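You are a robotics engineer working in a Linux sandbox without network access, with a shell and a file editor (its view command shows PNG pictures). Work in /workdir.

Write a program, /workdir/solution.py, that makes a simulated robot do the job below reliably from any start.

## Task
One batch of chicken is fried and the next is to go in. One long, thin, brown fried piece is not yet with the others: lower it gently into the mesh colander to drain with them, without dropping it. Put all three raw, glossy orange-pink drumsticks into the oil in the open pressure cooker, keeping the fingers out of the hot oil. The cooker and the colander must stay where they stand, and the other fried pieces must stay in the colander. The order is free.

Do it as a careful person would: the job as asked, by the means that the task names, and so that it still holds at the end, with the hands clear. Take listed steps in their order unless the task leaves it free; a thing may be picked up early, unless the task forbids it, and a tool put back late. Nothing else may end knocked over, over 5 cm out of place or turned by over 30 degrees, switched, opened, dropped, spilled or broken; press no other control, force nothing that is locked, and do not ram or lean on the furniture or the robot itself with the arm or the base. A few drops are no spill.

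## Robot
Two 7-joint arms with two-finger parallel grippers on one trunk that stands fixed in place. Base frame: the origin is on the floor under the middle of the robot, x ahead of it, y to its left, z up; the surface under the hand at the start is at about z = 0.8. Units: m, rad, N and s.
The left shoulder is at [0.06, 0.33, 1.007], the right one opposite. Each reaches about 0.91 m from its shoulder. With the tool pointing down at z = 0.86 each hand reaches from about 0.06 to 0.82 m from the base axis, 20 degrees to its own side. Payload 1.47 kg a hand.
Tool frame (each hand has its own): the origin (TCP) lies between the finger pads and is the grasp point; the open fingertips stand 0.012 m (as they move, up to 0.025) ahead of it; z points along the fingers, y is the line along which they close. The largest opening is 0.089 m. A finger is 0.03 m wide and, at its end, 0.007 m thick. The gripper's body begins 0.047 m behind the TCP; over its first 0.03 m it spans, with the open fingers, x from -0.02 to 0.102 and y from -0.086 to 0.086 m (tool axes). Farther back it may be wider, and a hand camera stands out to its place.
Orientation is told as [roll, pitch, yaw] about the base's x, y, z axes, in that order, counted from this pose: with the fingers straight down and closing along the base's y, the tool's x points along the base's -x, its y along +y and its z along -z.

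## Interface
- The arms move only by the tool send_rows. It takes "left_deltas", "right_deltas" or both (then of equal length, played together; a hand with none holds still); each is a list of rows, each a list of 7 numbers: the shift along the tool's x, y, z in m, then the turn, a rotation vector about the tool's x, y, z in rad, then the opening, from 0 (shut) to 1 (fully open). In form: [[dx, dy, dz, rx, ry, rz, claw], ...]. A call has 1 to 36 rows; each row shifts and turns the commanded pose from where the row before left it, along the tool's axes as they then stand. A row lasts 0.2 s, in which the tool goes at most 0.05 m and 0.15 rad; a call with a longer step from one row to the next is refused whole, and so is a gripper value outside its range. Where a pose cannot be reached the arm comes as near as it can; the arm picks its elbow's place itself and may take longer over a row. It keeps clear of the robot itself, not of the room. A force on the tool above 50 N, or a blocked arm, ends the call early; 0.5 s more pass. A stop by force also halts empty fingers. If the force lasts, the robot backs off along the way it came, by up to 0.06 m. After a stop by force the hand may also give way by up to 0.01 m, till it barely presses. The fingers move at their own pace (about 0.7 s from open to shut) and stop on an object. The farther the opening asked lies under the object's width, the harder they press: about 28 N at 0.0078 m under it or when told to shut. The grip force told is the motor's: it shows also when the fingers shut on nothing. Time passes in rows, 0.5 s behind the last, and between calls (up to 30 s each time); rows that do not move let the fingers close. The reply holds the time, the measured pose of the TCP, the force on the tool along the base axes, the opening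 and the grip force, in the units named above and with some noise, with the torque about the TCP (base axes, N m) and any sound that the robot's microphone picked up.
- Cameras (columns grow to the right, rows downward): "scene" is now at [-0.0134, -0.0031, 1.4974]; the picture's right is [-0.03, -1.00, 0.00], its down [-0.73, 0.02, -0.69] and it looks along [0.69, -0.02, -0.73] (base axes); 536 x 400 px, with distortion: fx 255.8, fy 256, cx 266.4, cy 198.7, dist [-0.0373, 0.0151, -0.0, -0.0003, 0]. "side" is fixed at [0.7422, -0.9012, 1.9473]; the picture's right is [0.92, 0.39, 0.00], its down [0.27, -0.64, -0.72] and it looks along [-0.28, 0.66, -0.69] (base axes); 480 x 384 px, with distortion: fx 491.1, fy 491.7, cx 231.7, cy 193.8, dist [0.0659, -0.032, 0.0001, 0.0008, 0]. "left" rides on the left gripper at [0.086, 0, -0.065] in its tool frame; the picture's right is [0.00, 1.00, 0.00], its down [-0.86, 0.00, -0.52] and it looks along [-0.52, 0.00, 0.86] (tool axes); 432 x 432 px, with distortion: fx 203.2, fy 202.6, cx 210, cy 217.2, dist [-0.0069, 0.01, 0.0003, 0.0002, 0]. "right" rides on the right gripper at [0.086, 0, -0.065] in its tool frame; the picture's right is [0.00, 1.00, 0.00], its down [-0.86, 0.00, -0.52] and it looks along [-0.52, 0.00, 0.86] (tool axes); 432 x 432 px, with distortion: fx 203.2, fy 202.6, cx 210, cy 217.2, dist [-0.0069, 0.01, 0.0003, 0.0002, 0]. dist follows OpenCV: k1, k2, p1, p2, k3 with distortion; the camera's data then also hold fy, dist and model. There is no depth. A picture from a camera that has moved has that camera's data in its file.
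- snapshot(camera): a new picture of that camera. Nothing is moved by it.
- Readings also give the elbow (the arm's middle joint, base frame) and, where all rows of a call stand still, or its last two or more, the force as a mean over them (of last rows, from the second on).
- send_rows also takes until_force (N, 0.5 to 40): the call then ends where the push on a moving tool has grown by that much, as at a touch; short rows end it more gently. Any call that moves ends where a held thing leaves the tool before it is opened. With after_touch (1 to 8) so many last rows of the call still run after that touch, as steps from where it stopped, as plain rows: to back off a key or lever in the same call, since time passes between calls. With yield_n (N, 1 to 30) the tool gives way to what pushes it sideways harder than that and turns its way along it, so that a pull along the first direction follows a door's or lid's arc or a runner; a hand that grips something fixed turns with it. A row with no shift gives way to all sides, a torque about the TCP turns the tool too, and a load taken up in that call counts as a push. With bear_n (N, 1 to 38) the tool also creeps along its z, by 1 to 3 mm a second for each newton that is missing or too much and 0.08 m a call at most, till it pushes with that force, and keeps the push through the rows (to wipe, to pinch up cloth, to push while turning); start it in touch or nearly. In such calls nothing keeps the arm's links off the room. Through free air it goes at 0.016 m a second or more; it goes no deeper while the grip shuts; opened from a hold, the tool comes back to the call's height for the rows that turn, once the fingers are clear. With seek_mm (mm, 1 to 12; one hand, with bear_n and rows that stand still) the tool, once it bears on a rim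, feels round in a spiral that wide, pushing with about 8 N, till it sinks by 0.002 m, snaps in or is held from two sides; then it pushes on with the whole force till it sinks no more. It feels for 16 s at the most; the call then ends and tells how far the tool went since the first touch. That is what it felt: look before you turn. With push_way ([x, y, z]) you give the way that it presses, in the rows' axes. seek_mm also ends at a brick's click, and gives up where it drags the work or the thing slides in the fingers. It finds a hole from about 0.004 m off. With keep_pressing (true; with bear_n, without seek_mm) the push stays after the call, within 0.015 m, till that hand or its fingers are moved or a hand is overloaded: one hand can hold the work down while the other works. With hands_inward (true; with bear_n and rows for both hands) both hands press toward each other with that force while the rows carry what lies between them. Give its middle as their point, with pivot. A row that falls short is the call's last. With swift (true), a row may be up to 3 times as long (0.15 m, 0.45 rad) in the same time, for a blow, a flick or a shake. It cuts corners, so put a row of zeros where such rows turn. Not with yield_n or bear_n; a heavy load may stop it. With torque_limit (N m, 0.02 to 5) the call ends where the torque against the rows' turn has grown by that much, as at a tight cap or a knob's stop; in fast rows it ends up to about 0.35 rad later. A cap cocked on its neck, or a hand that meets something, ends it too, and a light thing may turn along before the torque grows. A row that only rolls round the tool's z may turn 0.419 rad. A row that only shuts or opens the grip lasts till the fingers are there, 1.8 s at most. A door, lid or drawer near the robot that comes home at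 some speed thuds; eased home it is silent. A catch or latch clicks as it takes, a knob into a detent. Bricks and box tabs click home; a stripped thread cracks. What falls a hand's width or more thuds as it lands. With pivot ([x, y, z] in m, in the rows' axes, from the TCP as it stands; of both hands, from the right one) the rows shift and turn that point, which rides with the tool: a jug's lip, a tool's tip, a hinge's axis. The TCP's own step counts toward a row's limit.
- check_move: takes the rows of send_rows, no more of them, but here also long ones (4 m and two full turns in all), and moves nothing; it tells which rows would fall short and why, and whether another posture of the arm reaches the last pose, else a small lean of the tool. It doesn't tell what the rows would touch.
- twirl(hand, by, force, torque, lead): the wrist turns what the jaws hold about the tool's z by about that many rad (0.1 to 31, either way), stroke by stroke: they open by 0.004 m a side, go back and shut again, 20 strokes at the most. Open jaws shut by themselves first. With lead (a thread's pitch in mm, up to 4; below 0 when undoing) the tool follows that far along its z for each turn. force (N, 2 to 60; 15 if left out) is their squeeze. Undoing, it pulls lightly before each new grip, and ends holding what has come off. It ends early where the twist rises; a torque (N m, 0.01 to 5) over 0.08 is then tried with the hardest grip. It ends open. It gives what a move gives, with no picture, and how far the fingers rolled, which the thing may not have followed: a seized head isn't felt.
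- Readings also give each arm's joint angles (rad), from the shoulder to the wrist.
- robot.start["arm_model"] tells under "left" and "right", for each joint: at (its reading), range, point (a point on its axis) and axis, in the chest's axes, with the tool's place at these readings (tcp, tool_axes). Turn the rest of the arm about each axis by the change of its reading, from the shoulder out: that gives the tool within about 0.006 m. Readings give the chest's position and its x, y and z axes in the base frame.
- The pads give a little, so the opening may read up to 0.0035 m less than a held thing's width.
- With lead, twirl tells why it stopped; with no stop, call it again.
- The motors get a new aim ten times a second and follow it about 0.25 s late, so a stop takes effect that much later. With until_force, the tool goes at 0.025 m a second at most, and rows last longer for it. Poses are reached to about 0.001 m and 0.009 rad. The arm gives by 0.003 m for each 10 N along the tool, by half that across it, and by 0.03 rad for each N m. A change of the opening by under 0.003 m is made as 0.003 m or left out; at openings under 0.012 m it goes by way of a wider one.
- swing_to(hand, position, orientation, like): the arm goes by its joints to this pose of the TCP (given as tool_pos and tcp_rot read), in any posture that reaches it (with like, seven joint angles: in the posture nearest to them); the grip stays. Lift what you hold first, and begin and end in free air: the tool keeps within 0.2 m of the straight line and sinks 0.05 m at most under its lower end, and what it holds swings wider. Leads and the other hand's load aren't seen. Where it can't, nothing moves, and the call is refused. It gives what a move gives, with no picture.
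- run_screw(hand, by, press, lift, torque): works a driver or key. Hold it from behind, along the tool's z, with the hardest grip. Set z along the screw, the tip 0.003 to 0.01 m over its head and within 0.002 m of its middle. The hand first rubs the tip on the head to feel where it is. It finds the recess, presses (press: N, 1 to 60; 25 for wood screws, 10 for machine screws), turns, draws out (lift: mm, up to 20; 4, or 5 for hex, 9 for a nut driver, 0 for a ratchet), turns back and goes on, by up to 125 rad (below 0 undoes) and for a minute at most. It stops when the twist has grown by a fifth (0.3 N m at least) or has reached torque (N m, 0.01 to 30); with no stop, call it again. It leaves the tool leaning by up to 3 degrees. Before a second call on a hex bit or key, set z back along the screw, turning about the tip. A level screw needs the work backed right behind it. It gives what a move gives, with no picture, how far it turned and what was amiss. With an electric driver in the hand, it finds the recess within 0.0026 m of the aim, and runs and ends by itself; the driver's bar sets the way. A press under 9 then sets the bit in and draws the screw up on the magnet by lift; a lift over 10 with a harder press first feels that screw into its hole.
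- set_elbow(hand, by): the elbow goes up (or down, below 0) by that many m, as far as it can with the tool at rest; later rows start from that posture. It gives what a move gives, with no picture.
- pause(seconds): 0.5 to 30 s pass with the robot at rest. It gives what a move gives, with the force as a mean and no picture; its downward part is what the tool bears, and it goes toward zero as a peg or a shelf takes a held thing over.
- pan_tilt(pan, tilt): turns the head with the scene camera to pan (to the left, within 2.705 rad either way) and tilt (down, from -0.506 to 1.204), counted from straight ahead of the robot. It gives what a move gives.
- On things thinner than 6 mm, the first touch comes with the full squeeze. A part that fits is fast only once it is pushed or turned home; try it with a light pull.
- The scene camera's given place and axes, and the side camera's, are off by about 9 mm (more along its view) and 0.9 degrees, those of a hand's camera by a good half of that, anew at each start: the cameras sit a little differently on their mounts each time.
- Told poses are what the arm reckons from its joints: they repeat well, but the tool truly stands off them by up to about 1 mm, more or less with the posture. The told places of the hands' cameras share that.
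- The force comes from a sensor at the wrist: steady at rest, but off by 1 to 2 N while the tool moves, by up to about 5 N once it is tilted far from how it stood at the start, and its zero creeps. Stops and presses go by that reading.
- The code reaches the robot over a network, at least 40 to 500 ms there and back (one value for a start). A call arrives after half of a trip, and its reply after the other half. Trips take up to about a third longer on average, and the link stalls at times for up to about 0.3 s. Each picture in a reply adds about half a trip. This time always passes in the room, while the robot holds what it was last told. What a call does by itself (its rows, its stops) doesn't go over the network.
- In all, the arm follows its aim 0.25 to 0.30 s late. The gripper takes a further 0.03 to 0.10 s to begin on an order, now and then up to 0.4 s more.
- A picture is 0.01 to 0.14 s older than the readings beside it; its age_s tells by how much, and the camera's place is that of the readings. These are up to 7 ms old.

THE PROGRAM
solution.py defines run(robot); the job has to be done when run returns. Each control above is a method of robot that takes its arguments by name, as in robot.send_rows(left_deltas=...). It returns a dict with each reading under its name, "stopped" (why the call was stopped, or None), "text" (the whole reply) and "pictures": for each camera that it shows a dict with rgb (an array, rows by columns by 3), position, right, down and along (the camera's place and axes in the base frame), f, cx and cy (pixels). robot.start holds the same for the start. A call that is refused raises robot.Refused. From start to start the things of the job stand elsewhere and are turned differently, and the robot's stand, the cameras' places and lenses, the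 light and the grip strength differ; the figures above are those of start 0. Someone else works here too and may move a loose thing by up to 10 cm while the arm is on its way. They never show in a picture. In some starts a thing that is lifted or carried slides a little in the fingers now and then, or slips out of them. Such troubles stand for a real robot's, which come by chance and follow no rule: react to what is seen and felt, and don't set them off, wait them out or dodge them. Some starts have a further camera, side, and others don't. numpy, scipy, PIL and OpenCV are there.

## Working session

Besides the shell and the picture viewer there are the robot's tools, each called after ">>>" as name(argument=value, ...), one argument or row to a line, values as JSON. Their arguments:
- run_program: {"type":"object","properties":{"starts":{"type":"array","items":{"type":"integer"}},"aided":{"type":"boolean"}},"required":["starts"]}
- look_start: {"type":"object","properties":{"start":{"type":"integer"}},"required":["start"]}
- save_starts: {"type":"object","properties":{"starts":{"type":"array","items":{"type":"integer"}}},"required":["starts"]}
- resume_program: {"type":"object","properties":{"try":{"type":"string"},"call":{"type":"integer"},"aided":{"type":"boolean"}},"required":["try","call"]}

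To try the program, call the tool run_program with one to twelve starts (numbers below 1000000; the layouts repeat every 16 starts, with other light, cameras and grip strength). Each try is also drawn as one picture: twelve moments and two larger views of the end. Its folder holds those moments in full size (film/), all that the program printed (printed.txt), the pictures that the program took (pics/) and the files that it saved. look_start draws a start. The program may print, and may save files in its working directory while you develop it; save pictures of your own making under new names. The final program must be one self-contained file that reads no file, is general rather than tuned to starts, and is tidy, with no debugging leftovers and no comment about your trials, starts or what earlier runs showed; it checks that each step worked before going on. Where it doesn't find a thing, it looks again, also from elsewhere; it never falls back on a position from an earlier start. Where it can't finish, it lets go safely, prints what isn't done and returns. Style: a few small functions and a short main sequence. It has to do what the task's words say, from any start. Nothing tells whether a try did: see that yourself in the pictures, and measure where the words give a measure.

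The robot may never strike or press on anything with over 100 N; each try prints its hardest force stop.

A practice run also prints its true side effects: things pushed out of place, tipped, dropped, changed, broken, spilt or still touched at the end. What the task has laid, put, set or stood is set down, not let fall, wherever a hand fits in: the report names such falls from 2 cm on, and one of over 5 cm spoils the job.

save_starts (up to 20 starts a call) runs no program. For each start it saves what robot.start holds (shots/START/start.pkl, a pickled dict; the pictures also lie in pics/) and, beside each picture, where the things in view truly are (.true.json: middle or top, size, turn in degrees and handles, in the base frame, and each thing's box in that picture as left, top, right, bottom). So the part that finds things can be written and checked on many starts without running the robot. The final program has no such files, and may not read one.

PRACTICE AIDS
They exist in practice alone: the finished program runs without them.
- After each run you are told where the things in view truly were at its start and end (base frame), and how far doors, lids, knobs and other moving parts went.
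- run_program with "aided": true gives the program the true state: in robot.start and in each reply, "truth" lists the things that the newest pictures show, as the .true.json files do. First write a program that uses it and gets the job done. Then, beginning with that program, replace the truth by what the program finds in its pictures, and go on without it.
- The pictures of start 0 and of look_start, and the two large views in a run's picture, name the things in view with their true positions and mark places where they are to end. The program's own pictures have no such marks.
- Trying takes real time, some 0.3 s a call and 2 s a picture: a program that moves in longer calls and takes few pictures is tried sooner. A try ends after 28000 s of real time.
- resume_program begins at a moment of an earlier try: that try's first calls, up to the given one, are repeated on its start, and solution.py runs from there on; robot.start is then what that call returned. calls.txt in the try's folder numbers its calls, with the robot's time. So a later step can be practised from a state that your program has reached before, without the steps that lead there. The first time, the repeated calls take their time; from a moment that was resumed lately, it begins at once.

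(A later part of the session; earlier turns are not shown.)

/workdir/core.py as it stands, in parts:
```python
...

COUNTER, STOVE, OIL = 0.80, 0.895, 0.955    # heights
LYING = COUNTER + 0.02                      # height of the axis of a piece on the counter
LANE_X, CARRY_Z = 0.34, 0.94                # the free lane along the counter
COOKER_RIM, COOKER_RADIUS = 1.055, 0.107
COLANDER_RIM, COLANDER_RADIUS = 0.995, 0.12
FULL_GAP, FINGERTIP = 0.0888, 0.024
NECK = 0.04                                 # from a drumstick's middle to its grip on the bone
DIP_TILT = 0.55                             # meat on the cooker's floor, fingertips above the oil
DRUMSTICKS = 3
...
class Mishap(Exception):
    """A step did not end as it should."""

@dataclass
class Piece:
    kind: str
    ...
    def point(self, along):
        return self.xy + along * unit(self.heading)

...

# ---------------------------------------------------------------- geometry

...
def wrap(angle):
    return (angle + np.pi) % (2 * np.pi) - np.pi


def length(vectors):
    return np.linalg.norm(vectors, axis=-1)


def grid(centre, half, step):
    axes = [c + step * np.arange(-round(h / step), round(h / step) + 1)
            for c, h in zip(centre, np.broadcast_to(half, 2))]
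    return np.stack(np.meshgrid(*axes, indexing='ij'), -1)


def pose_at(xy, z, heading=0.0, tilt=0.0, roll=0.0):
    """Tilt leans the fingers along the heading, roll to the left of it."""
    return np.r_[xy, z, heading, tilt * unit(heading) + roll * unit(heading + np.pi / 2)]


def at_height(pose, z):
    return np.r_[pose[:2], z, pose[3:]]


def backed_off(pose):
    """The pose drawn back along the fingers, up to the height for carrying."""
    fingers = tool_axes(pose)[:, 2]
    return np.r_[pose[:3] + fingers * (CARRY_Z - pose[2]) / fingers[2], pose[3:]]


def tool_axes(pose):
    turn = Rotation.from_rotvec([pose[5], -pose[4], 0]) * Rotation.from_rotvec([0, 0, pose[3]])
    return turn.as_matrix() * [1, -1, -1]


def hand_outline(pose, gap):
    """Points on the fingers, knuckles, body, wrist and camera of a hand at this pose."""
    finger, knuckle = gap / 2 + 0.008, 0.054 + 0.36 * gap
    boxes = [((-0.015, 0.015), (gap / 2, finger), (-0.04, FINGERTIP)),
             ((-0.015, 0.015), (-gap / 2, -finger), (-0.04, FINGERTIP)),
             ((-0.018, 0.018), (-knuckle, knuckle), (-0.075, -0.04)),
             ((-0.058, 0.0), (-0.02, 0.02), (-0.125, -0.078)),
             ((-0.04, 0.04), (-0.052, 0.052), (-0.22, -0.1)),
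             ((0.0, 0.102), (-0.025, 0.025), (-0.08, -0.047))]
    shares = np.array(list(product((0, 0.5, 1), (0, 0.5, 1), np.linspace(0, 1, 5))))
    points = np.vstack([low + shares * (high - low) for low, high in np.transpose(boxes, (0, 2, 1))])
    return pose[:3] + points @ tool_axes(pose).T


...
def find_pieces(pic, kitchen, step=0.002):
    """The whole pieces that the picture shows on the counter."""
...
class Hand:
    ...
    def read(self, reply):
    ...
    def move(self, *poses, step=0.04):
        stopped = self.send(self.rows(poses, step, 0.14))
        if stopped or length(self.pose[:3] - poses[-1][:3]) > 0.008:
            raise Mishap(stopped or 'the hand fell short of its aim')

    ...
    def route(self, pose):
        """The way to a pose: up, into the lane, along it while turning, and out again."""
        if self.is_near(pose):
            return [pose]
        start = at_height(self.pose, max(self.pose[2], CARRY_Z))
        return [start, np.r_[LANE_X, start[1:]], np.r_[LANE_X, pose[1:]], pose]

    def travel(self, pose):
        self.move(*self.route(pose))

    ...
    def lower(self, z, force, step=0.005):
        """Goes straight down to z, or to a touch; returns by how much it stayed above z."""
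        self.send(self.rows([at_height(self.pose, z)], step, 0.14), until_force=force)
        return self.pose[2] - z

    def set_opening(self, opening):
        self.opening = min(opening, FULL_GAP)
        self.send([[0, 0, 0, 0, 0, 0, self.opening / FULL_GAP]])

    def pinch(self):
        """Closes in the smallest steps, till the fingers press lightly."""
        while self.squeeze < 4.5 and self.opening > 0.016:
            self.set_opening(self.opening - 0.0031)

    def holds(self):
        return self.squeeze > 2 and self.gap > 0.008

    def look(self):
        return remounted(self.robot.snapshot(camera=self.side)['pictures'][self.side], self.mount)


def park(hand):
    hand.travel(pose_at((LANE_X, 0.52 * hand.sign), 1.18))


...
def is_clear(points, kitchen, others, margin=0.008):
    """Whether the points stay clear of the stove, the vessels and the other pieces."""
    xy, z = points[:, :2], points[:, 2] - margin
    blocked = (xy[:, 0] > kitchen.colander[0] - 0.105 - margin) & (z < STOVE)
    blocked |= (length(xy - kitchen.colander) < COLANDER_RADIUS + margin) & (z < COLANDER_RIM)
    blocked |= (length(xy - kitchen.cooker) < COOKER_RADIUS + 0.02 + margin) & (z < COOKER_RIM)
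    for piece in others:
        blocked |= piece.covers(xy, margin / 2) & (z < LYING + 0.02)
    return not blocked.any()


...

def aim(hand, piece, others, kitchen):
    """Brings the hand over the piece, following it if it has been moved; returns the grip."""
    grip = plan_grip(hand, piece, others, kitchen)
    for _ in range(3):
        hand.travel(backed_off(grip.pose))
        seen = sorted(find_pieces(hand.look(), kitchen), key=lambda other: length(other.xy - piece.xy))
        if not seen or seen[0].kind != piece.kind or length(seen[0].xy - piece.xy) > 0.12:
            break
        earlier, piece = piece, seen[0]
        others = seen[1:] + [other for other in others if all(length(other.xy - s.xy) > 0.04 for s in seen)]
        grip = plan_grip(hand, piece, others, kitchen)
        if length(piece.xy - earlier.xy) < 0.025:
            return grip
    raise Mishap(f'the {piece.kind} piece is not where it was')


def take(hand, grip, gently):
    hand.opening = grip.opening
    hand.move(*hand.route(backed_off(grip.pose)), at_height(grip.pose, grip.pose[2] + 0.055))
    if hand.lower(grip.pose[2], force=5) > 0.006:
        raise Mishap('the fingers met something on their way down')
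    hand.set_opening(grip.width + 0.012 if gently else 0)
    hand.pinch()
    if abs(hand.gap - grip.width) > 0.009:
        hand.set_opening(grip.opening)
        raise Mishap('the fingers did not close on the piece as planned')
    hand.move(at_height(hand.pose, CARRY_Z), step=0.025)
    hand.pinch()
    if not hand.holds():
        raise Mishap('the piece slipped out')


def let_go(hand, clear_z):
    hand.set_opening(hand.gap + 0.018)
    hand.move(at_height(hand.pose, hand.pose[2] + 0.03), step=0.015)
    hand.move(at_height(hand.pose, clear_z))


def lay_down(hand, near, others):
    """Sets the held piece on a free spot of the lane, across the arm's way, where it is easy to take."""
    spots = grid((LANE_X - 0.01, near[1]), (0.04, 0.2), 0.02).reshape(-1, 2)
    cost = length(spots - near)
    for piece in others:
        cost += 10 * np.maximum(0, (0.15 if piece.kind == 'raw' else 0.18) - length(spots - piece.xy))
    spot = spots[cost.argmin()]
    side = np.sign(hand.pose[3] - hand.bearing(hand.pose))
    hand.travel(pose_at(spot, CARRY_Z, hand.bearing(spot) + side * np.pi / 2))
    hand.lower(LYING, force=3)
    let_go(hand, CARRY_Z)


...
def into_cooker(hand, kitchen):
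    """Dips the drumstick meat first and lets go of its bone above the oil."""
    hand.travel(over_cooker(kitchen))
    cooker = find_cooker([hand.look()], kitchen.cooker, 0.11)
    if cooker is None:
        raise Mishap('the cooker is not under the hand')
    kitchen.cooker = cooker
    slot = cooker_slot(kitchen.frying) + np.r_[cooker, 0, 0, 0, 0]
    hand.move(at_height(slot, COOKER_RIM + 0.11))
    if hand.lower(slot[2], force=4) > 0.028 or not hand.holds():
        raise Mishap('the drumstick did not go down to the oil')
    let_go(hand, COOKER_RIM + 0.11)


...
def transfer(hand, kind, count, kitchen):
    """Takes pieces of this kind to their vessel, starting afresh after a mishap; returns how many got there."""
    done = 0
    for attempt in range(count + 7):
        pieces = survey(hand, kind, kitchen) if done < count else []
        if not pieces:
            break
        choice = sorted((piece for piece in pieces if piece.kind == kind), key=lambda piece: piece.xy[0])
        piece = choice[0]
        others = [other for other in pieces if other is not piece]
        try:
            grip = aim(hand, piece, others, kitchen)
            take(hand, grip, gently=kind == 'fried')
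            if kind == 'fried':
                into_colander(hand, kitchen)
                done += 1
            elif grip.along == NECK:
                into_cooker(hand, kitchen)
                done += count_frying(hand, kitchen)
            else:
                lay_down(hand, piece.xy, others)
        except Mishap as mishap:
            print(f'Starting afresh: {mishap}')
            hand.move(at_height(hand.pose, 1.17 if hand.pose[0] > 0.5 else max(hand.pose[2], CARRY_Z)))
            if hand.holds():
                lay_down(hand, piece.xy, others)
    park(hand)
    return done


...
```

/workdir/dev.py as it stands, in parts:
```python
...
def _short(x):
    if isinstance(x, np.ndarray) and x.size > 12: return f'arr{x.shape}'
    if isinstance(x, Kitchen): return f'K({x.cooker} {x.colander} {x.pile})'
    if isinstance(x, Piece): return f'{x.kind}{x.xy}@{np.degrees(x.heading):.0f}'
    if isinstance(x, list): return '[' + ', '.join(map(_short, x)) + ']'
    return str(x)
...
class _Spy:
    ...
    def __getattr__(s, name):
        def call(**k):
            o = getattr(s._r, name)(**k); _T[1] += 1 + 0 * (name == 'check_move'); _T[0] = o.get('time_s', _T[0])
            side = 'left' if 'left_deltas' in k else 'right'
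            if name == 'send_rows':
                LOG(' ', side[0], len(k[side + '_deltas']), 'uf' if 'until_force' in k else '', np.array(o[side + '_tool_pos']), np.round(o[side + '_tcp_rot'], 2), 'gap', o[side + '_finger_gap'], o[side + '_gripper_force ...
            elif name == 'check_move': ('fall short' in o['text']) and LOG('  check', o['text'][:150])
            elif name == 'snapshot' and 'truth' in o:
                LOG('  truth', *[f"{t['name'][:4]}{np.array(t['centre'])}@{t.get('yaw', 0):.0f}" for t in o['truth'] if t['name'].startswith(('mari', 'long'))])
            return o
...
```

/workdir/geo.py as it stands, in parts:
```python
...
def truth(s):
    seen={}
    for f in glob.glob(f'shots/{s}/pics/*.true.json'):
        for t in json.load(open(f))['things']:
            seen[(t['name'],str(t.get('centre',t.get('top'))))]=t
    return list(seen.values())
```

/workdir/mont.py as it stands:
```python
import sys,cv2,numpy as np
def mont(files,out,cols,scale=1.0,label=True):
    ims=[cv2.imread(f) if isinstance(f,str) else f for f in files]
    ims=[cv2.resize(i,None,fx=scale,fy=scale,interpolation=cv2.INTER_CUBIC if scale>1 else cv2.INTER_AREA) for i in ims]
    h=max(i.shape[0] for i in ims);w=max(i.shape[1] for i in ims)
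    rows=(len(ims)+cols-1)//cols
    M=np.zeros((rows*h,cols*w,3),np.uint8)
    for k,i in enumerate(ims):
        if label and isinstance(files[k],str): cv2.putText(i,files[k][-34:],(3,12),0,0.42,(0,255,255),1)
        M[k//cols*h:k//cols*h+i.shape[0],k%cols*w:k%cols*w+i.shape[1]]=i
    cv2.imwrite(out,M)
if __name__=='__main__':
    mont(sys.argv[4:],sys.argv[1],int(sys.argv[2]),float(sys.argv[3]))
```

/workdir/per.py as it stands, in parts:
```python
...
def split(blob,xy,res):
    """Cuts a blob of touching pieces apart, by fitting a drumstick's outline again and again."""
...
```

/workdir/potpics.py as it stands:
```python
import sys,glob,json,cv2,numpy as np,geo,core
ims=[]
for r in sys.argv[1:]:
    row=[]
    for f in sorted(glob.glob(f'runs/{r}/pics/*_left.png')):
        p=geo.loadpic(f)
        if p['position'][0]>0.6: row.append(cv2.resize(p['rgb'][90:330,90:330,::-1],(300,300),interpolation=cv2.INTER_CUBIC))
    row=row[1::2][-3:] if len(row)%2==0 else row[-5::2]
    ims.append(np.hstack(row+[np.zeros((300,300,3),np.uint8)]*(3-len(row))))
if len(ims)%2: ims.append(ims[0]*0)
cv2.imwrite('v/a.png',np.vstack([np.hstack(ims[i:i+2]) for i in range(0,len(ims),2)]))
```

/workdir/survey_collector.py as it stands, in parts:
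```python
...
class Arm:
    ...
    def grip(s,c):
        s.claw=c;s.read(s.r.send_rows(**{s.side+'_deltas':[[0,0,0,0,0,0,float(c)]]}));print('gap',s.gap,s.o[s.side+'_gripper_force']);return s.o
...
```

View /workdir/v/a.png

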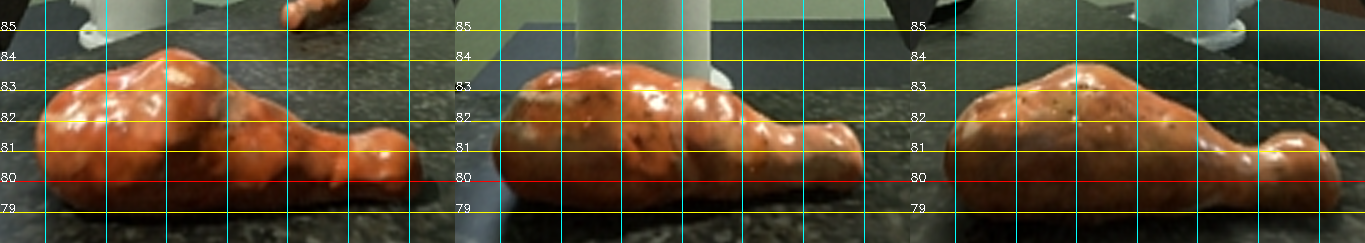

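```bash
cd /workdir; python3 - <<'E'
s=open('core.py').read()
def rep(a,b):
    global s
    assert s.count(a)==1,(s.count(a),a); s=s.replace(a,b)
def between(a,b,new):
    global s
    i=s.index(a);j=s.index(b,i);s=s[:i]+new+s[j:]
rep("LANE_X, CARRY_Z = 0.34, 0.94","LANE_X, CARRY_Z = 0.34, 0.95")
rep("FULL_GAP, FINGERTIP = 0.0888, 0.024\nNECK = 0.04                                 # from a drumstick's middle to its grip on the bone\n","FULL_GAP = 0.0888\n")
rep("finger, knuckle = gap / 2 + 0.008, 0.054 + 0.36 * gap","finger, knuckle, tip = gap / 2 + 0.008, 0.054 + 0.36 * gap, 0.025 - 1.65 * gap ** 2")
s=s.replace("(-0.04, FINGERTIP)","(-0.04, tip)")
rep('''@dataclass
class Kitchen:''','''@dataclass(frozen=True)
class Hold:
    """A way to hold a piece."""
    along: float    # where, from its middle toward its thin end
    width: float
    force: float    # firm enough to carry it, too light to crush it
    depth: float    # height of the fingertips over the counter
    leans: tuple    # the tilts and rolls of the hand that may be used


UPRIGHT = ((0, 0),)
LEANING = UPRIGHT + ((0, 0.2), (0, -0.2), (0, 0.4), (0, -0.4), (0.3, 0), (-0.3, 0))
BY_BONE = Hold(along=0.04, width=0.022, force=15, depth=0.0015, leans=UPRIGHT)
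BY_MEAT = Hold(along=-0.015, width=0.046, force=9, depth=0.0015, leans=LEANING)
BY_MIDDLE = Hold(along=0.0, width=0.033, force=9, depth=0.008, leans=LEANING[:3])


@dataclass
class Kitchen:''')
between("    def pinch(self):","    def holds",'''    def pinch(self, force):
        """Closes in the smallest steps, till the fingers press with about this force."""
        while self.squeeze < force - 4 and self.opening > 0.0151:
            self.set_opening(self.opening - 0.0031)

''')
rep("    blocked = (xy[:, 0] > kitchen.colander[0] - 0.105 - margin) & (z < STOVE)\n","""    depth = xy[:, 0] - kitchen.colander[0] + margin
    blocked = ((depth > -0.085) & (z < STOVE)) | ((depth > -0.105) & (z < KNOBS))
""")
rep("COUNTER, STOVE, OIL = 0.80, 0.895, 0.955    # heights","COUNTER, KNOBS, STOVE, OIL = 0.80, 0.878, 0.895, 0.955    # heights")
between("@dataclass\nclass Grip","def aim(",'''def grip_pose(piece, hold, turn, lean):
    pose = pose_at(piece.point(hold.along), LYING, piece.heading + turn, *lean)
    lowest = min(hand_outline(pose, gap)[:, 2].min() for gap in (hold.width, hold.width + SLACK))
    return drawn_back(pose, LYING + COUNTER + hold.depth - lowest)


def plan_grip(hand, piece, others, kitchen):
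    """The best hold and pose that are clear and within reach. A drumstick is best held by its bone,
    with the camera on that side; failing that it is taken by the meat, to be laid down better."""
    turns = sorted((0, np.pi), key=lambda turn: abs(wrap(piece.heading + turn - hand.bearing(piece.xy))))
    ways = [(BY_BONE, [0]), (BY_MEAT, turns)] if piece.kind == 'raw' else [(BY_MIDDLE, turns)]
    for hold, turns in ways:
        for lean, skew, turn in product(hold.leans, (0, 0.2, -0.2), turns):
            pose = grip_pose(piece, hold, turn + skew, lean)
            points = np.vstack([hand_outline(pose, hold.width + SLACK), hand_outline(drawn_back(pose), FULL_GAP)])
            if abs(wrap(pose[3] - hand.bearing(pose))) < 3.0 and is_clear(points, kitchen, others) and hand.reaches(pose):
                return hold, pose
    raise Mishap(f'no clear grip on the {piece.kind} piece')


''')
rep("FULL_GAP = 0.0888\n","FULL_GAP, SLACK = 0.0888, 0.026             # the widest opening, and the play round a piece\n")
between("def backed_off","def tool_axes",'''def drawn_back(pose, z=CARRY_Z):
    """The pose moved along the fingers to the height z."""
    fingers = tool_axes(pose)[:, 2]
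    return np.r_[pose[:3] + fingers * (z - pose[2]) / fingers[2], pose[3:]]


def turned(pose, heading):
    """The pose turned about the vertical, lean and all."""
    lean = complex(*pose[4:]) * np.exp(1j * (heading - pose[3]))
    return np.r_[pose[:3], heading, lean.real, lean.imag]


''')
s=s.replace("backed_off(pose)","drawn_back(pose)")
between("def aim(","def let_go",'''def aim(hand, piece, others, kitchen):
    """Brings the hand over the piece, following it if it has been moved; returns the hold and its pose."""
    hold, pose = plan_grip(hand, piece, others, kitchen)
    for _ in range(3):
        hand.travel(drawn_back(pose))
        seen = sorted(find_pieces(hand.look(), kitchen), key=lambda other: length(other.xy - piece.xy))
        if not seen or seen[0].kind != piece.kind or length(seen[0].xy - piece.xy) > 0.12:
            break
        earlier, piece = piece, seen[0]
        others = seen[1:] + [other for other in others if all(length(other.xy - s.xy) > 0.04 for s in seen)]
        hold, pose = plan_grip(hand, piece, others, kitchen)
        if length(piece.xy - earlier.xy) < 0.025:
            return hold, pose
    raise Mishap(f'the {piece.kind} piece is not where it was')


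def take(hand, hold, pose):
    hand.opening = hold.width + SLACK
    hand.move(*hand.route(drawn_back(pose)), at_height(pose, pose[2] + 0.055))
    if hand.lower(pose[2], force=4) > 0.004:
        raise Mishap('the fingers met something on their way down')
    hand.pinch(hold.force)
    if not hand.holds() or abs(hand.gap - hold.width) > 0.008:
        hand.set_opening(hold.width + SLACK)
        raise Mishap('the fingers did not close on the piece as planned')
    hand.move(at_height(hand.pose, pose[2] + 0.055), drawn_back(pose), step=0.025)
    hand.pinch(hold.force)
    if not hand.holds():
        raise Mishap('the piece slipped out')


''')
between("def lay_down","# ------",'''def lay_down(hand, grip, others):
    """Sets the piece taken at the pose grip down along the lane, on a free spot where it is easy to take."""
    spots = grid((LANE_X - 0.01, grip[1]), (0.04, 0.2), 0.02).reshape(-1, 2)
    cost = length(spots - grip[:2])
    for piece in others:
        cost += 10 * np.maximum(0, (0.15 if piece.kind == 'raw' else 0.18) - length(spots - piece.xy))
    heading = np.pi / 2 * np.sign(np.sin(grip[3]))
    hand.travel(turned(np.r_[spots[cost.argmin()], CARRY_Z, grip[3:]], heading))
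    hand.lower(COUNTER + 0.02, force=3)
    let_go(hand, CARRY_Z)


''')
rep("""            grip = aim(hand, piece, others, kitchen)
            take(hand, grip, gently=kind == 'fried')""","""            hold, grip = aim(hand, piece, others, kitchen)
            take(hand, hold, grip)""")
rep("grip.along == NECK","hold is BY_BONE")
s=s.replace("lay_down(hand, piece.xy, others)","lay_down(hand, grip, others)")
rep("> 0.028 or not hand.holds():","> 0.028 and hand.holds():")
open('core.py','w').write(s)
d=open('dev.py').read()
d=d.replace("            if name == 'send_rows':","            if name == 'send_rows' and not (o[side + '_gripper_force'] < 1 and not any(k[side + '_deltas'][-1][:6])):")
d=d.replace("    if isinstance(x, list)","    if isinstance(x, Hold): return f'hold{x.along}'\n    if isinstance(x, (list, tuple))")
open('dev.py','w').write(d)
E
cat core.py dev.py > solution.py; python3 - <<'E'
import core,geo,numpy as np
np.set_printoptions(precision=3,suppress=True)
class H:
    def __init__(s,sign): s.sign=sign
    bearing=core.Hand.bearing
    def reaches(s,p): return True
for s in range(16):
    T=geo.truth(s);yc=[t for t in T if t['name']=='colander'][0]['top'][1];K=core.Kitchen(np.array([0.672,yc+0.242]),np.array([0.609,yc]))
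    P=[core.Piece('raw' if t['name'][0]=='m' else 'fried',np.array(t['centre'][:2]),np.radians(t['yaw'] if t['name'][0]=='m' else 67)) for t in T if t['name'].startswith(('mari','long'))];o=[]
    for p in P:
        try: h,q=core.plan_grip(H(1 if p.kind=='raw' else -1),p,[x for x in P if x is not p],K);o.append(f'{h.along} skew {(q[3]-p.heading):.1f} lean {np.hypot(*q[4:]):.1f} z {q[2]:.3f}')
        except core.Mishap: o.append('NONE')
    print(s,[x for x in o if not x.startswith(('0.04 skew 0.0','0.0 '))])
E
```

```text
0 ['-0.015 skew 0.0 lean 0.0 z 0.823', '-0.015 skew 0.0 lean 0.0 z 0.823']
1 []
2 []
3 ['-0.015 skew 3.1 lean 0.0 z 0.823']
4 []
5 []
6 ['-0.015 skew 0.0 lean 0.4 z 0.834']
7 []
8 ['NONE']
9 []
10 ['-0.015 skew 3.1 lean 0.0 z 0.823']
11 []
12 ['-0.015 skew 0.0 lean 0.0 z 0.823']
13 ['-0.015 skew 3.1 lean 0.0 z 0.823']
14 ['-0.015 skew 3.1 lean 0.0 z 0.823']
15 ['0.04 skew 0.2 lean 0.0 z 0.826']
```

>>> run_program(
  starts=[10,8],
  aided=true,
)

```text
start 10: the program ran to its end; ended at 410 s after 208 calls; force stops 0; side effects: marinated drumstick was let fall 2 cm into its place; marinated drumstick was let fall 3 cm into its place; picture: runs/011_start10/film.png
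truly, at the start (base frame, m): long fried chicken piece middle [0.351, -0.356, 0.819], turned -90.0 degrees; colander top [0.609, 0.048, 0.916], turned -90.0 degrees; marinated drumstick middle [0.211, 0.118, 0.822], turned -90.0 degrees; cooker top [0.672, 0.29, 0.935], turned -83.0 degrees; marinated drumstick middle [0.425, 0.283, 0.82], turned -164.0 degrees; marinated drumstick middle [0.411, -0.042, 0.82], turned 11.0 degrees; fried thigh middle [0.594, 0.105, 0.943], turned -90.0 degrees; fried drumstick middle [0.565, 0.038, 0.936], turned -90.0 degrees; mesh colander middle [0.609, 0.048, 0.945], turned -90.0 degrees; small fried chicken piece middle [0.642, 0.123, 0.944], turned -89.0 degrees; left burner knob middle [0.525, 0.2, 0.858], turned to -0.0 degrees (shut 0.0, open 170.0); fried drumstick middle [0.631, 0.047, 0.938], turned -90.0 degrees; pressure cooker middle [0.664, 0.353, 0.993], turned -83.0 degrees; fried thigh middle [0.615, -0.011, 0.938], turned -90.0 degrees
truly, at the end (base frame, m): long fried chicken piece middle [0.621, 0.054, 0.976], turned 109.0 degrees; colander top [0.609, 0.048, 0.916], turned -90.0 degrees; marinated drumstick middle [0.694, 0.346, 0.957], turned 2.0 degrees; cooker top [0.672, 0.29, 0.935], turned -83.0 degrees; marinated drumstick middle [0.673, 0.294, 0.955], turned 2.0 degrees; marinated drumstick middle [0.69, 0.233, 0.956], turned -2.0 degrees; steel plate middle [0.35, -0.361, 0.811], turned -90.0 degrees; egg bowl middle [0.565, -0.51, 0.835], turned -90.0 degrees; pressure cooker middle [0.665, 0.353, 0.993], turned -83.0 degrees; raw chicken plate middle [0.535, 0.585, 0.809], turned -90.0 degrees
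truly, parts that move: left burner knob turns from 0 (shut) to 170 (open) degrees: -0 at the start, -0 to -0 on the way, -0 at the end; right burner knob turns from 0 (shut) to 170 (open) degrees: -0 at the start, -0 to -0 on the way, -0 at the end; middle burner knob turns from 0 (shut) to 170 (open) degrees: -0 at the start, -0 to -0 on the way, -0 at the end; right pan cupboard door turns from 0 (shut) to 108 (open) degrees: 0 at the start, 0 to 0 on the way, 0 at the end
Starting afresh: the drumstick did not go down to the oil
3 of 3 drumsticks in the oil, 1 of 1 fried piece in the colander

start 8: the program ran to its end; ended at 273 s after 153 calls; force stops 0; side effects: marinated drumstick was let fall 2 cm into its place; picture: runs/011_start8/film.png
truly, at the start (base frame, m): long fried chicken piece middle [0.351, -0.333, 0.819], turned -90.0 degrees; colander top [0.609, -0.002, 0.916], turned -90.0 degrees; marinated drumstick middle [0.369, 0.217, 0.822], turned -82.0 degrees; cooker top [0.672, 0.24, 0.935], turned -83.0 degrees; marinated drumstick middle [0.253, 0.263, 0.82], turned -167.0 degrees; marinated drumstick middle [0.436, -0.023, 0.82], turned -75.0 degrees; fried drumstick middle [0.565, -0.012, 0.936], turned -90.0 degrees; fried thigh middle [0.594, 0.055, 0.943], turned -90.0 degrees; fried thigh middle [0.615, -0.061, 0.938], turned -90.0 degrees; mesh colander middle [0.609, -0.002, 0.945], turned -90.0 degrees; pressure cooker middle [0.664, 0.303, 0.993], turned -83.0 degrees; middle burner knob middle [0.517, -0.08, 0.858], turned to -0.0 degrees (shut 0.0, open 170.0); left burner knob middle [0.525, 0.15, 0.858], turned to -0.0 degrees (shut 0.0, open 170.0); small fried chicken piece middle [0.642, 0.073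, 0.944], turned -89.0 degrees; right burner knob middle [0.511, -0.243, 0.858], turned to -0.0 degrees (shut 0.0, open 170.0); fried drumstick middle [0.631, -0.003, 0.938], turned -90.0 degrees
truly, at the end (base frame, m): long fried chicken piece middle [0.621, 0.001, 0.976], turned 105.0 degrees; colander top [0.609, -0.002, 0.916], turned -90.0 degrees; marinated drumstick middle [0.69, 0.197, 0.957], turned 2.0 degrees; cooker top [0.672, 0.24, 0.935], turned -83.0 degrees; marinated drumstick middle [0.688, 0.289, 0.955], turned -3.0 degrees; marinated drumstick middle [0.659, 0.247, 0.955], turned 2.0 degrees; steel plate middle [0.35, -0.338, 0.811], turned -90.0 degrees; egg bowl middle [0.565, -0.56, 0.835], turned -90.0 degrees; raw chicken plate middle [0.535, 0.535, 0.809], turned -90.0 degrees; skimmer middle [0.33, 0.673, 0.802], turned -90.0 degrees
truly, parts that move: middle burner knob turns from 0 (shut) to 170 (open) degrees: -0 at the start, -0 to -0 on the way, -0 at the end; left burner knob turns from 0 (shut) to 170 (open) degrees: -0 at the start, -0 to -0 on the way, -0 at the end; right burner knob turns from 0 (shut) to 170 (open) degrees: -0 at the start, -0 to -0 on the way, -0 at the end; left pan cupboard door turns from 0 (shut) to 108 (open) degrees: 0 at the start, 0 to 0 on the way, 0 at the end
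3 of 3 drumsticks in the oil, 1 of 1 fried piece in the colander
```

```bash
cd /workdir; cat > dips.py <<'E'
import sys,re
for r in sys.argv[1:]:
    L=open(f'runs/{r}/log.txt').read().split('\n');print('==',r)
    for i,l in enumerate(L):
        if 'cooker_slot' in l:
            hov=L[i-3];tz=float(re.findall(r'[\d.]+',hov.split('[')[2].split(']')[0])[2])
            held=[m for m in re.findall(r'mari\[([^\]]*)\]',L[i-2]) if float(m.split()[2])>1.05]
            dip=L[i+2];z=dip.split('[')[2].split(']')[0].split()[2]
            print('slot',l.split('-> ')[1][:46],'hang %.3f'%(tz-float(held[0].split()[2])) if held else '','gap',' '.join(hov.split('gap ')[1].split()[:2]),'dip z',z,'gap',dip.split('gap ')[1][:36],dip.split('): ')[1][:22] if '): ' in dip else '')
        if 'MISHAP' in l and l!=L[i-1]: print(l[:120])
E
python3 dips.py 011_start10 011_start8; grep "plan_grip" runs/011_start8/log.txt | cut -c1-100; python3 potpics.py 011_start10 011_start8
```

```text
== 011_start10
slot [0.03  0.037 1.004 0.    0.55  0.262]  hang 0.063 gap 0.0199 15.6 dip z 1.166 gap 0.0199 15.4 F [-0.6 -1.3  0.8] j7 0. the force on the tool 
[41 78s] into_cooker MISHAP the drumstick did not go down to the oil
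slot [0.03  0.037 1.004 0.    0.55  0.262]  hang 0.025 gap 0.0211 11.3 dip z 1.004 gap 0.0211 11.4 F [ 0.4 -0.3  0.2] j7 0. 
slot [ 0.03  -0.037  1.004  0.     0.55  -0.263]  hang 0.024 gap 0.0197 15.8 dip z 1.005 gap 0.0197 15.3 F [ 0.1 -0.1 -0.7] j7 -0 
slot [0.015 0.    0.998 0.    0.55  0.   ]  hang 0.027 gap 0.0209 15.2 dip z 1.004 gap 0.0209 15.6 F [-0.4  0.  -0.7] j7 0. the force on the tool 
== 011_start8
slot [0.03  0.037 1.004 0.    0.55  0.262]  hang 0.027 gap 0.0208 14.0 dip z 1.005 gap 0.0208 14.2 F [-0.1  0.1 -0.2] j7 0. 
slot [ 0.03  -0.037  1.004  0.     0.55  -0.263]  hang 0.025 gap 0.0211 14.8 dip z 1.005 gap 0.0211 14.4 F [0.1 0.6 1.5] j7 -0.15 
slot [0.015 0.    0.998 0.    0.55  0.   ]  hang 0.026 gap 0.0208 13.7 dip z 0.997 gap 0.0208 13.7 F [-0.2  0.8 -0.9] j7 0. 
[20 34s] plan_grip -> [hold0.04, [ 0.218  0.258  0.826 -2.966  0.    -0.   ]] 
[23 40s] plan_grip -> [hold0.04, [ 0.212  0.256  0.826 -2.966  0.    -0.   ]] 
[49 88s] plan_grip -> [hold0.04, [ 0.373  0.179  0.826 -1.433  0.     0.   ]] 
[52 92s] plan_grip -> [hold0.04, [ 0.372  0.177  0.826 -1.453  0.     0.   ]] 
[77 136s] plan_grip -> [hold-0.015, [ 0.423 -0.004  0.834 -1.525  0.4    0.018]] 
[80 140s] plan_grip -> [hold-0.015, [ 0.423 -0.01   0.834 -1.422  0.396  0.059]] 
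[100 174s] plan_grip -> [hold0.04, [ 0.382 -0.059  0.826 -1.498  0.     0.   ]] 
[103 178s] plan_grip -> [hold0.04, [ 0.381 -0.066  0.826 -1.482  0.     0.   ]] 
[129 226s] plan_grip -> [hold0.0, [ 0.352 -0.332  0.831  1.177  0.     0.   ]] 
[132 230s] plan_grip -> [hold0.0, [ 0.352 -0.332  0.831  1.164  0.     0.   ]] 
```

View /workdir/v/a.png

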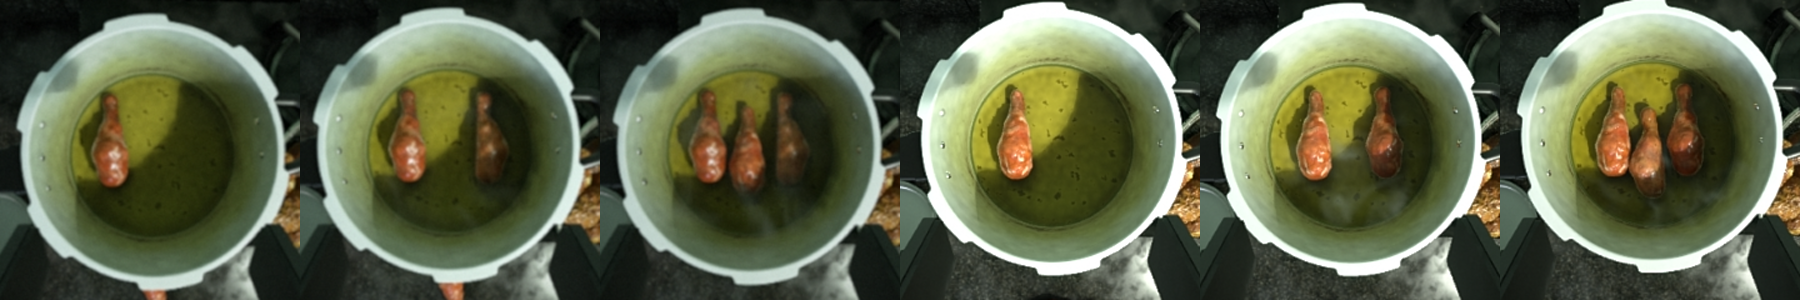

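```bash
cd /workdir; grep -n -m1 -B22 -A14 "MISHAP" runs/011_start10/log.txt | cut -c1-175 | sed 's/long\[[^]]*\]@-90//' | tail -32; ls runs/011_start10/pics/*.png | sed -n 13,18p; python3 mont.py v/a.png 3 1 $(ls runs/011_start10/pics/*.png | sed -n '14p;15p;18p')
```

```text
25-[21 44s]   l 18  [0.213 0.081 0.948] [-0.01 -0.    1.59] gap 0.0888 0.0 F [0.2 0.  0. ] j7 -0.833  
26-[22 44s]   truth  mari[0.211 0.118 0.822]@-90 mari[0.425 0.283 0.82 ]@-164 mari[ 0.411 -0.042  0.82 ]@11
27-[22 44s] find_pieces -> [raw[0.209 0.116]@-92] 
28-[23 44s] plan_grip -> [hold0.04, [ 0.207  0.076  0.826 -1.598  0.    -0.   ]] 
29-[24 46s]   l 3  [0.207 0.076 0.881] [0.   0.   1.54] gap 0.0485 0.0 F [ 0.  -0.1  0.1] j7 -0.86  
30-[25 49s]   l 12 uf [0.208 0.075 0.826] [0.   0.   1.54] gap 0.0485 0.0 F [0.  0.  0.1] j7 -0.841  
31-[34 62s]   l 1  [0.208 0.075 0.826] [0.   0.   1.55] gap 0.0216 3.7 F [-0.2 -0.1  0.6] j7 -0.841  
32-[35 64s]   l 1  [0.208 0.075 0.826] [0.   0.   1.55] gap 0.0211 11.3 F [-0.3  0.2  0.6] j7 -0.84  
33-[36 66s]   l 6  [0.208 0.076 0.951] [0.   0.   1.55] gap 0.0204 9.4 F [ 0.1  0.  -1. ] j7 -0.86  
34-[37 67s]   l 1  [0.208 0.076 0.95 ] [0.   0.   1.55] gap 0.0199 15.4 F [ 0.1  0.  -1.1] j7 -0.86  
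35-[37 67s] take -> None 
36-[38 74s]   l 28  [0.61  0.286 1.187] [-0.    0.55  3.14] gap 0.0199 15.6 F [ 0.3  0.  -0.8] j7 0.061  
37-[39 74s]   truth  mari[0.638 0.285 1.124]@169 mari[0.425 0.283 0.82 ]@-164 mari[ 0.411 -0.042  0.82 ]@11
38-[39 74s] find_rim -> [0.678 0.294] 0.55
39-[39 74s] cooker_slot -> [0.03  0.037 1.004 0.    0.55  0.262] 
40-[40 76s]   l 3  [0.708 0.331 1.167] [-0.29  0.54  3.06] gap 0.0199 15.8 F [-1.4 -0.4  2.4] j7 0.262  
41-[41 78s]   l 33 uf [0.708 0.331 1.166] [-0.28  0.54  3.06] gap 0.0199 15.4 F [-0.6 -1.3  0.8] j7 0.258 stopped in row 3 (left hand): the force on the tool changed by as muc
42:[41 78s] into_cooker MISHAP the drumstick did not go down to the oil
43-[42 80s]   l 1  [0.709 0.331 1.169] [-0.29  0.55  3.06] gap 0.0199 15.4 F [ 0.3  0.  -0.9] j7 0.258  
44-[43 86s]   l 29  [0.29  0.075 0.951] [ 0.   -0.    1.57] gap 0.0199 15.1 F [ 0.3 -0.1 -0.8] j7 -0.867  
45-[44 88s]   l 27 uf [0.29  0.074 0.926] [ 0.   -0.    1.57] gap 0.0199 15.5 F [ 0.2  0.  -0.8] j7 -0.862 stopped in row 7 (left hand): the force on the tool changed by as mu
46-[46 91s]   l 3  [0.29  0.075 0.957] [0.   0.   1.57] gap 0.0384 0.1 F [ 0.2 -0.1 -0.1] j7 -0.867  
47-[47 92s]   l 1  [0.29  0.074 0.95 ] [ 0.   -0.    1.57] gap 0.0384 0.1 F [-0.1 -0.1  0. ] j7 -0.866  
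48-[47 92s] lay_down -> None 
49-[48 97s]   l 16  [0.36  0.2   1.201] [0.   0.   3.14] gap 0.0888 0.0 F [ 0.  -0.2  0.2] j7 0.288  
50-[49 97s]   truth  mari[ 0.312 -0.016  0.822]@-66 mari[0.425 0.283 0.82 ]@-164 mari[ 0.411 -0.041  0.82 ]@11
51-[49 97s] find_pieces -> [raw[ 0.312 -0.013]@-65, raw[ 0.411 -0.041]@13, raw[0.422 0.283]@-165] 
52-[50 97s] plan_grip -> [hold-0.015, [ 0.306  0.001  0.823 -1.138  0.     0.   ]] 
53-[51 101s]   l 12  [0.304 0.001 0.949] [-0.   -0.    2.01] gap 0.0888 0.1 F [ 0.3 -0.2  0.2] j7 -0.298  
54-[52 101s]   truth  mari[ 0.312 -0.016  0.822]@-66 mari[0.425 0.283 0.82 ]@-164 mari[ 0.411 -0.041  0.82 ]@11
55-[52 101s] find_pieces -> [raw[ 0.31  -0.016]@-67, raw[ 0.407 -0.047]@8] 
56-[53 101s] plan_grip -> [hold-0.015, [ 0.304 -0.002  0.823 -1.168  0.     0.   ]] 
runs/011_start10/pics/024_left.png
runs/011_start10/pics/028_left.png
runs/011_start10/pics/050_left.png
runs/011_start10/pics/063_left.png
runs/011_start10/pics/067_left.png
runs/011_start10/pics/093_left.png
```

View /workdir/v/a.png

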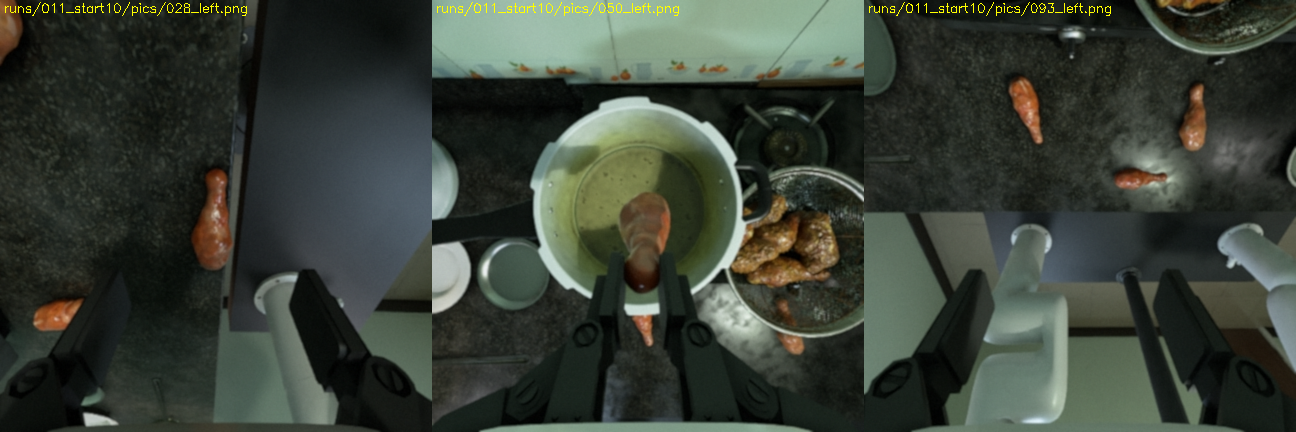

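```bash
cd /workdir; cat core.py > solution.py; cat >> solution.py <<'E'

def run(robot):
    left,right=Hand(robot,'left'),Hand(robot,'right')
    park(right);left.travel(pose_at((0.36,0.25),1.2));log=open('log.txt','w')
    def T(): return [t for t in robot.snapshot(camera='left')['truth'] if t['name'].startswith('mari')]
    def cur(t): return min((q for q in robot.pause(seconds=0.5)['truth'] if q['name'].startswith('mari')),key=lambda q:length(np.subtract(q['centre'],t['centre'])))
    for t in T():
        print(t['size'],file=log)
        for force in (11,19):
            out=[]
            for along in (0.031,0.034,0.037,0.04,0.043,0.046):
                t=cur(t);z0=t['centre'][2];p=Piece('raw',np.array(t['centre'][:2]),np.radians(t['yaw']))
                pose=pose_at(p.point(along),0.826,p.heading);left.opening=0.04
                if not out and force==11: left.travel(at_height(pose,0.95))
                left.move(at_height(pose,0.85),pose,step=0.02);left.set_opening(0.0245)
                for _ in range(3):
                    if left.squeeze>3: break
                    left.set_opening(left.opening-0.0031)
                o=left.opening-(force-left.squeeze)/2500;left.set_opening(o+0.004);left.set_opening(o);g=left.gap;f=left.squeeze
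                left.move(at_height(pose,0.85),at_height(pose,0.875),at_height(pose,0.85),at_height(pose,0.875),at_height(pose,0.856))
                q=cur(t);out.append(f'{along} g{g*1000:.1f} f{f:.0f} sag{(z0+left.pose[2]-0.826-q["centre"][2])*1000:.0f}')
                left.lower(0.827,6,0.01);left.set_opening(0.04);left.move(at_height(pose,0.86))
            print(force,' | '.join(out),file=log,flush=True)
        left.travel(pose_at((0.36,0.25),1.2));T()
E
```

```text
(no output)
```

>>> run_program(
  starts=[9],
  aided=true,
)

```text
start 9: the program crashed; ended at 337 s after 266 calls; force stops 0; side effects: none; picture: runs/012_start9/film.png
truly, at the start (base frame, m): long fried chicken piece middle [0.351, -0.093, 0.819], turned -90.0 degrees; colander top [0.609, -0.002, 0.916], turned -90.0 degrees; marinated drumstick middle [0.368, 0.422, 0.822], turned -91.0 degrees; cooker top [0.672, 0.24, 0.935], turned -83.0 degrees; marinated drumstick middle [0.248, 0.355, 0.82], turned 113.0 degrees; marinated drumstick middle [0.401, 0.095, 0.82], turned 178.0 degrees; fried drumstick middle [0.565, -0.012, 0.936], turned -90.0 degrees; mesh colander middle [0.609, -0.002, 0.945], turned -90.0 degrees; fried thigh middle [0.594, 0.055, 0.943], turned -90.0 degrees
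truly, at the end (base frame, m): long fried chicken piece middle [0.351, -0.093, 0.819], turned -90.0 degrees; colander top [0.609, -0.002, 0.916], turned -90.0 degrees; marinated drumstick middle [0.405, 0.432, 0.822], turned -90.0 degrees; cooker top [0.672, 0.24, 0.935], turned -83.0 degrees; marinated drumstick middle [0.255, 0.333, 0.82], turned 150.0 degrees; marinated drumstick middle [0.401, 0.095, 0.82], turned 178.0 degrees; raw chicken plate middle [0.535, 0.535, 0.809], turned -90.0 degrees; left burner knob middle [0.525, 0.15, 0.858], turned to -0.0 degrees (shut 0.0, open 170.0); skimmer middle [0.33, 0.673, 0.802], turned -90.0 degrees; egg bowl middle [0.565, -0.56, 0.835], turned -90.0 degrees; left pan cupboard door middle [0.257, 0.422, 0.425], turned to 0.0 degrees (shut 0.0, open 108.0)
truly, parts that move: left burner knob turns from 0 (shut) to 170 (open) degrees: -0 at the start, -0 to -0 on the way, -0 at the end; left pan cupboard door turns from 0 (shut) to 108 (open) degrees: 0 at the start, 0 to 0 on the way, 0 at the end
Traceback (most recent call last):
  File "solution.py", line 605, in run
    left.move(at_height(pose,0.85),pose,step=0.02);left.set_opening(0.0245)
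    ~~~~~~~~~^^^^^^^^^^^^^^^^^^^^^^^^^^^^^^^^^^^^^
  File "solution.py", line 325, in move
    raise Mishap(stopped or 'the hand fell short of its aim')
<run_path>.Mishap: the hand fell short of its aim
```

```bash
cd /workdir; cat runs/012_start9/log.txt
```

```text
[0.124, 0.049, 0.044]
11 0.031 g25.1 f9 sag9 | 0.034 g23.8 f9 sag1 | 0.037 g22.4 f9 sag-0 | 0.04 g21.5 f4 sag17 | 0.043 g21.1 f10 sag16 | 0.046 g21.1 f10 sag16
19 0.031 g24.8 f17 sag7 | 0.034 g23.8 f16 sag2 | 0.037 g22.4 f16 sag-0 | 0.04 g20.8 f18 sag-0 | 0.043 g20.8 f17 sag-1 | 0.046 g20.8 f17 sag15
[0.121, 0.046, 0.039]
11 0.031 g27.1 f10 sag9 | 0.034 g25.1 f9 sag10 | 0.037 g23.1 f9 sag10 | 0.04 g21.5 f11 sag12 | 0.043 g20.8 f11 sag12 | 0.046 g20.5 f10 sag13
```

```bash
cd /workdir; python3 - <<'E'
s=open('core.py').read()
def rep(a,b):
    global s
    assert s.count(a)==1,(s.count(a),a); s=s.replace(a,b)
def between(a,b,new):
    global s
    i=s.index(a);j=s.index(b,i);s=s[:i]+new+s[j:]
between("    def pinch(self, force):","    def holds",'''    def pinch(self, force):
        """Closes in small steps till the fingers touch, then till they press with about this force."""
        while self.squeeze < force - 5.5 and self.opening > 0.0151:
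            missing = (force - self.squeeze) / 2500 if self.squeeze > 2 else 0
            self.set_opening(max(self.opening - max(missing, 0.0031), 0.012))

''')
rep("BY_BONE = Hold(along=0.04, width=0.022, force=15","BY_BONE = Hold(along=0.039, width=0.022, force=19")
s=s.replace("force=9,","force=10,")
open('core.py','w').write(s)
E
cat core.py > solution.py; cat >> solution.py <<'E'

def run(robot):
    left,right=Hand(robot,'left'),Hand(robot,'right')
    park(right);left.travel(pose_at((0.36,0.15),1.2));out=[]
    T=[t for t in robot.snapshot(camera='left')['truth'] if t['name'].startswith('mari')]
    for t,force in zip(T,(20,23,26)):
        p=Piece('raw',np.array(t['centre'][:2]),np.radians(t['yaw']))
        pose=pose_at(p.point(0.039),0.826,p.heading+(np.pi if abs(t['yaw'])<40 else 0));left.opening=0.035
        left.travel(at_height(pose,0.95));left.move(pose);left.pinch(force);a=(left.gap,left.squeeze);left.read(robot.pause(seconds=15));out.append((a,(left.gap,left.squeeze)));left.set_opening(0.04)
    park(left);print(out)
E
```

```text
(no output)
```

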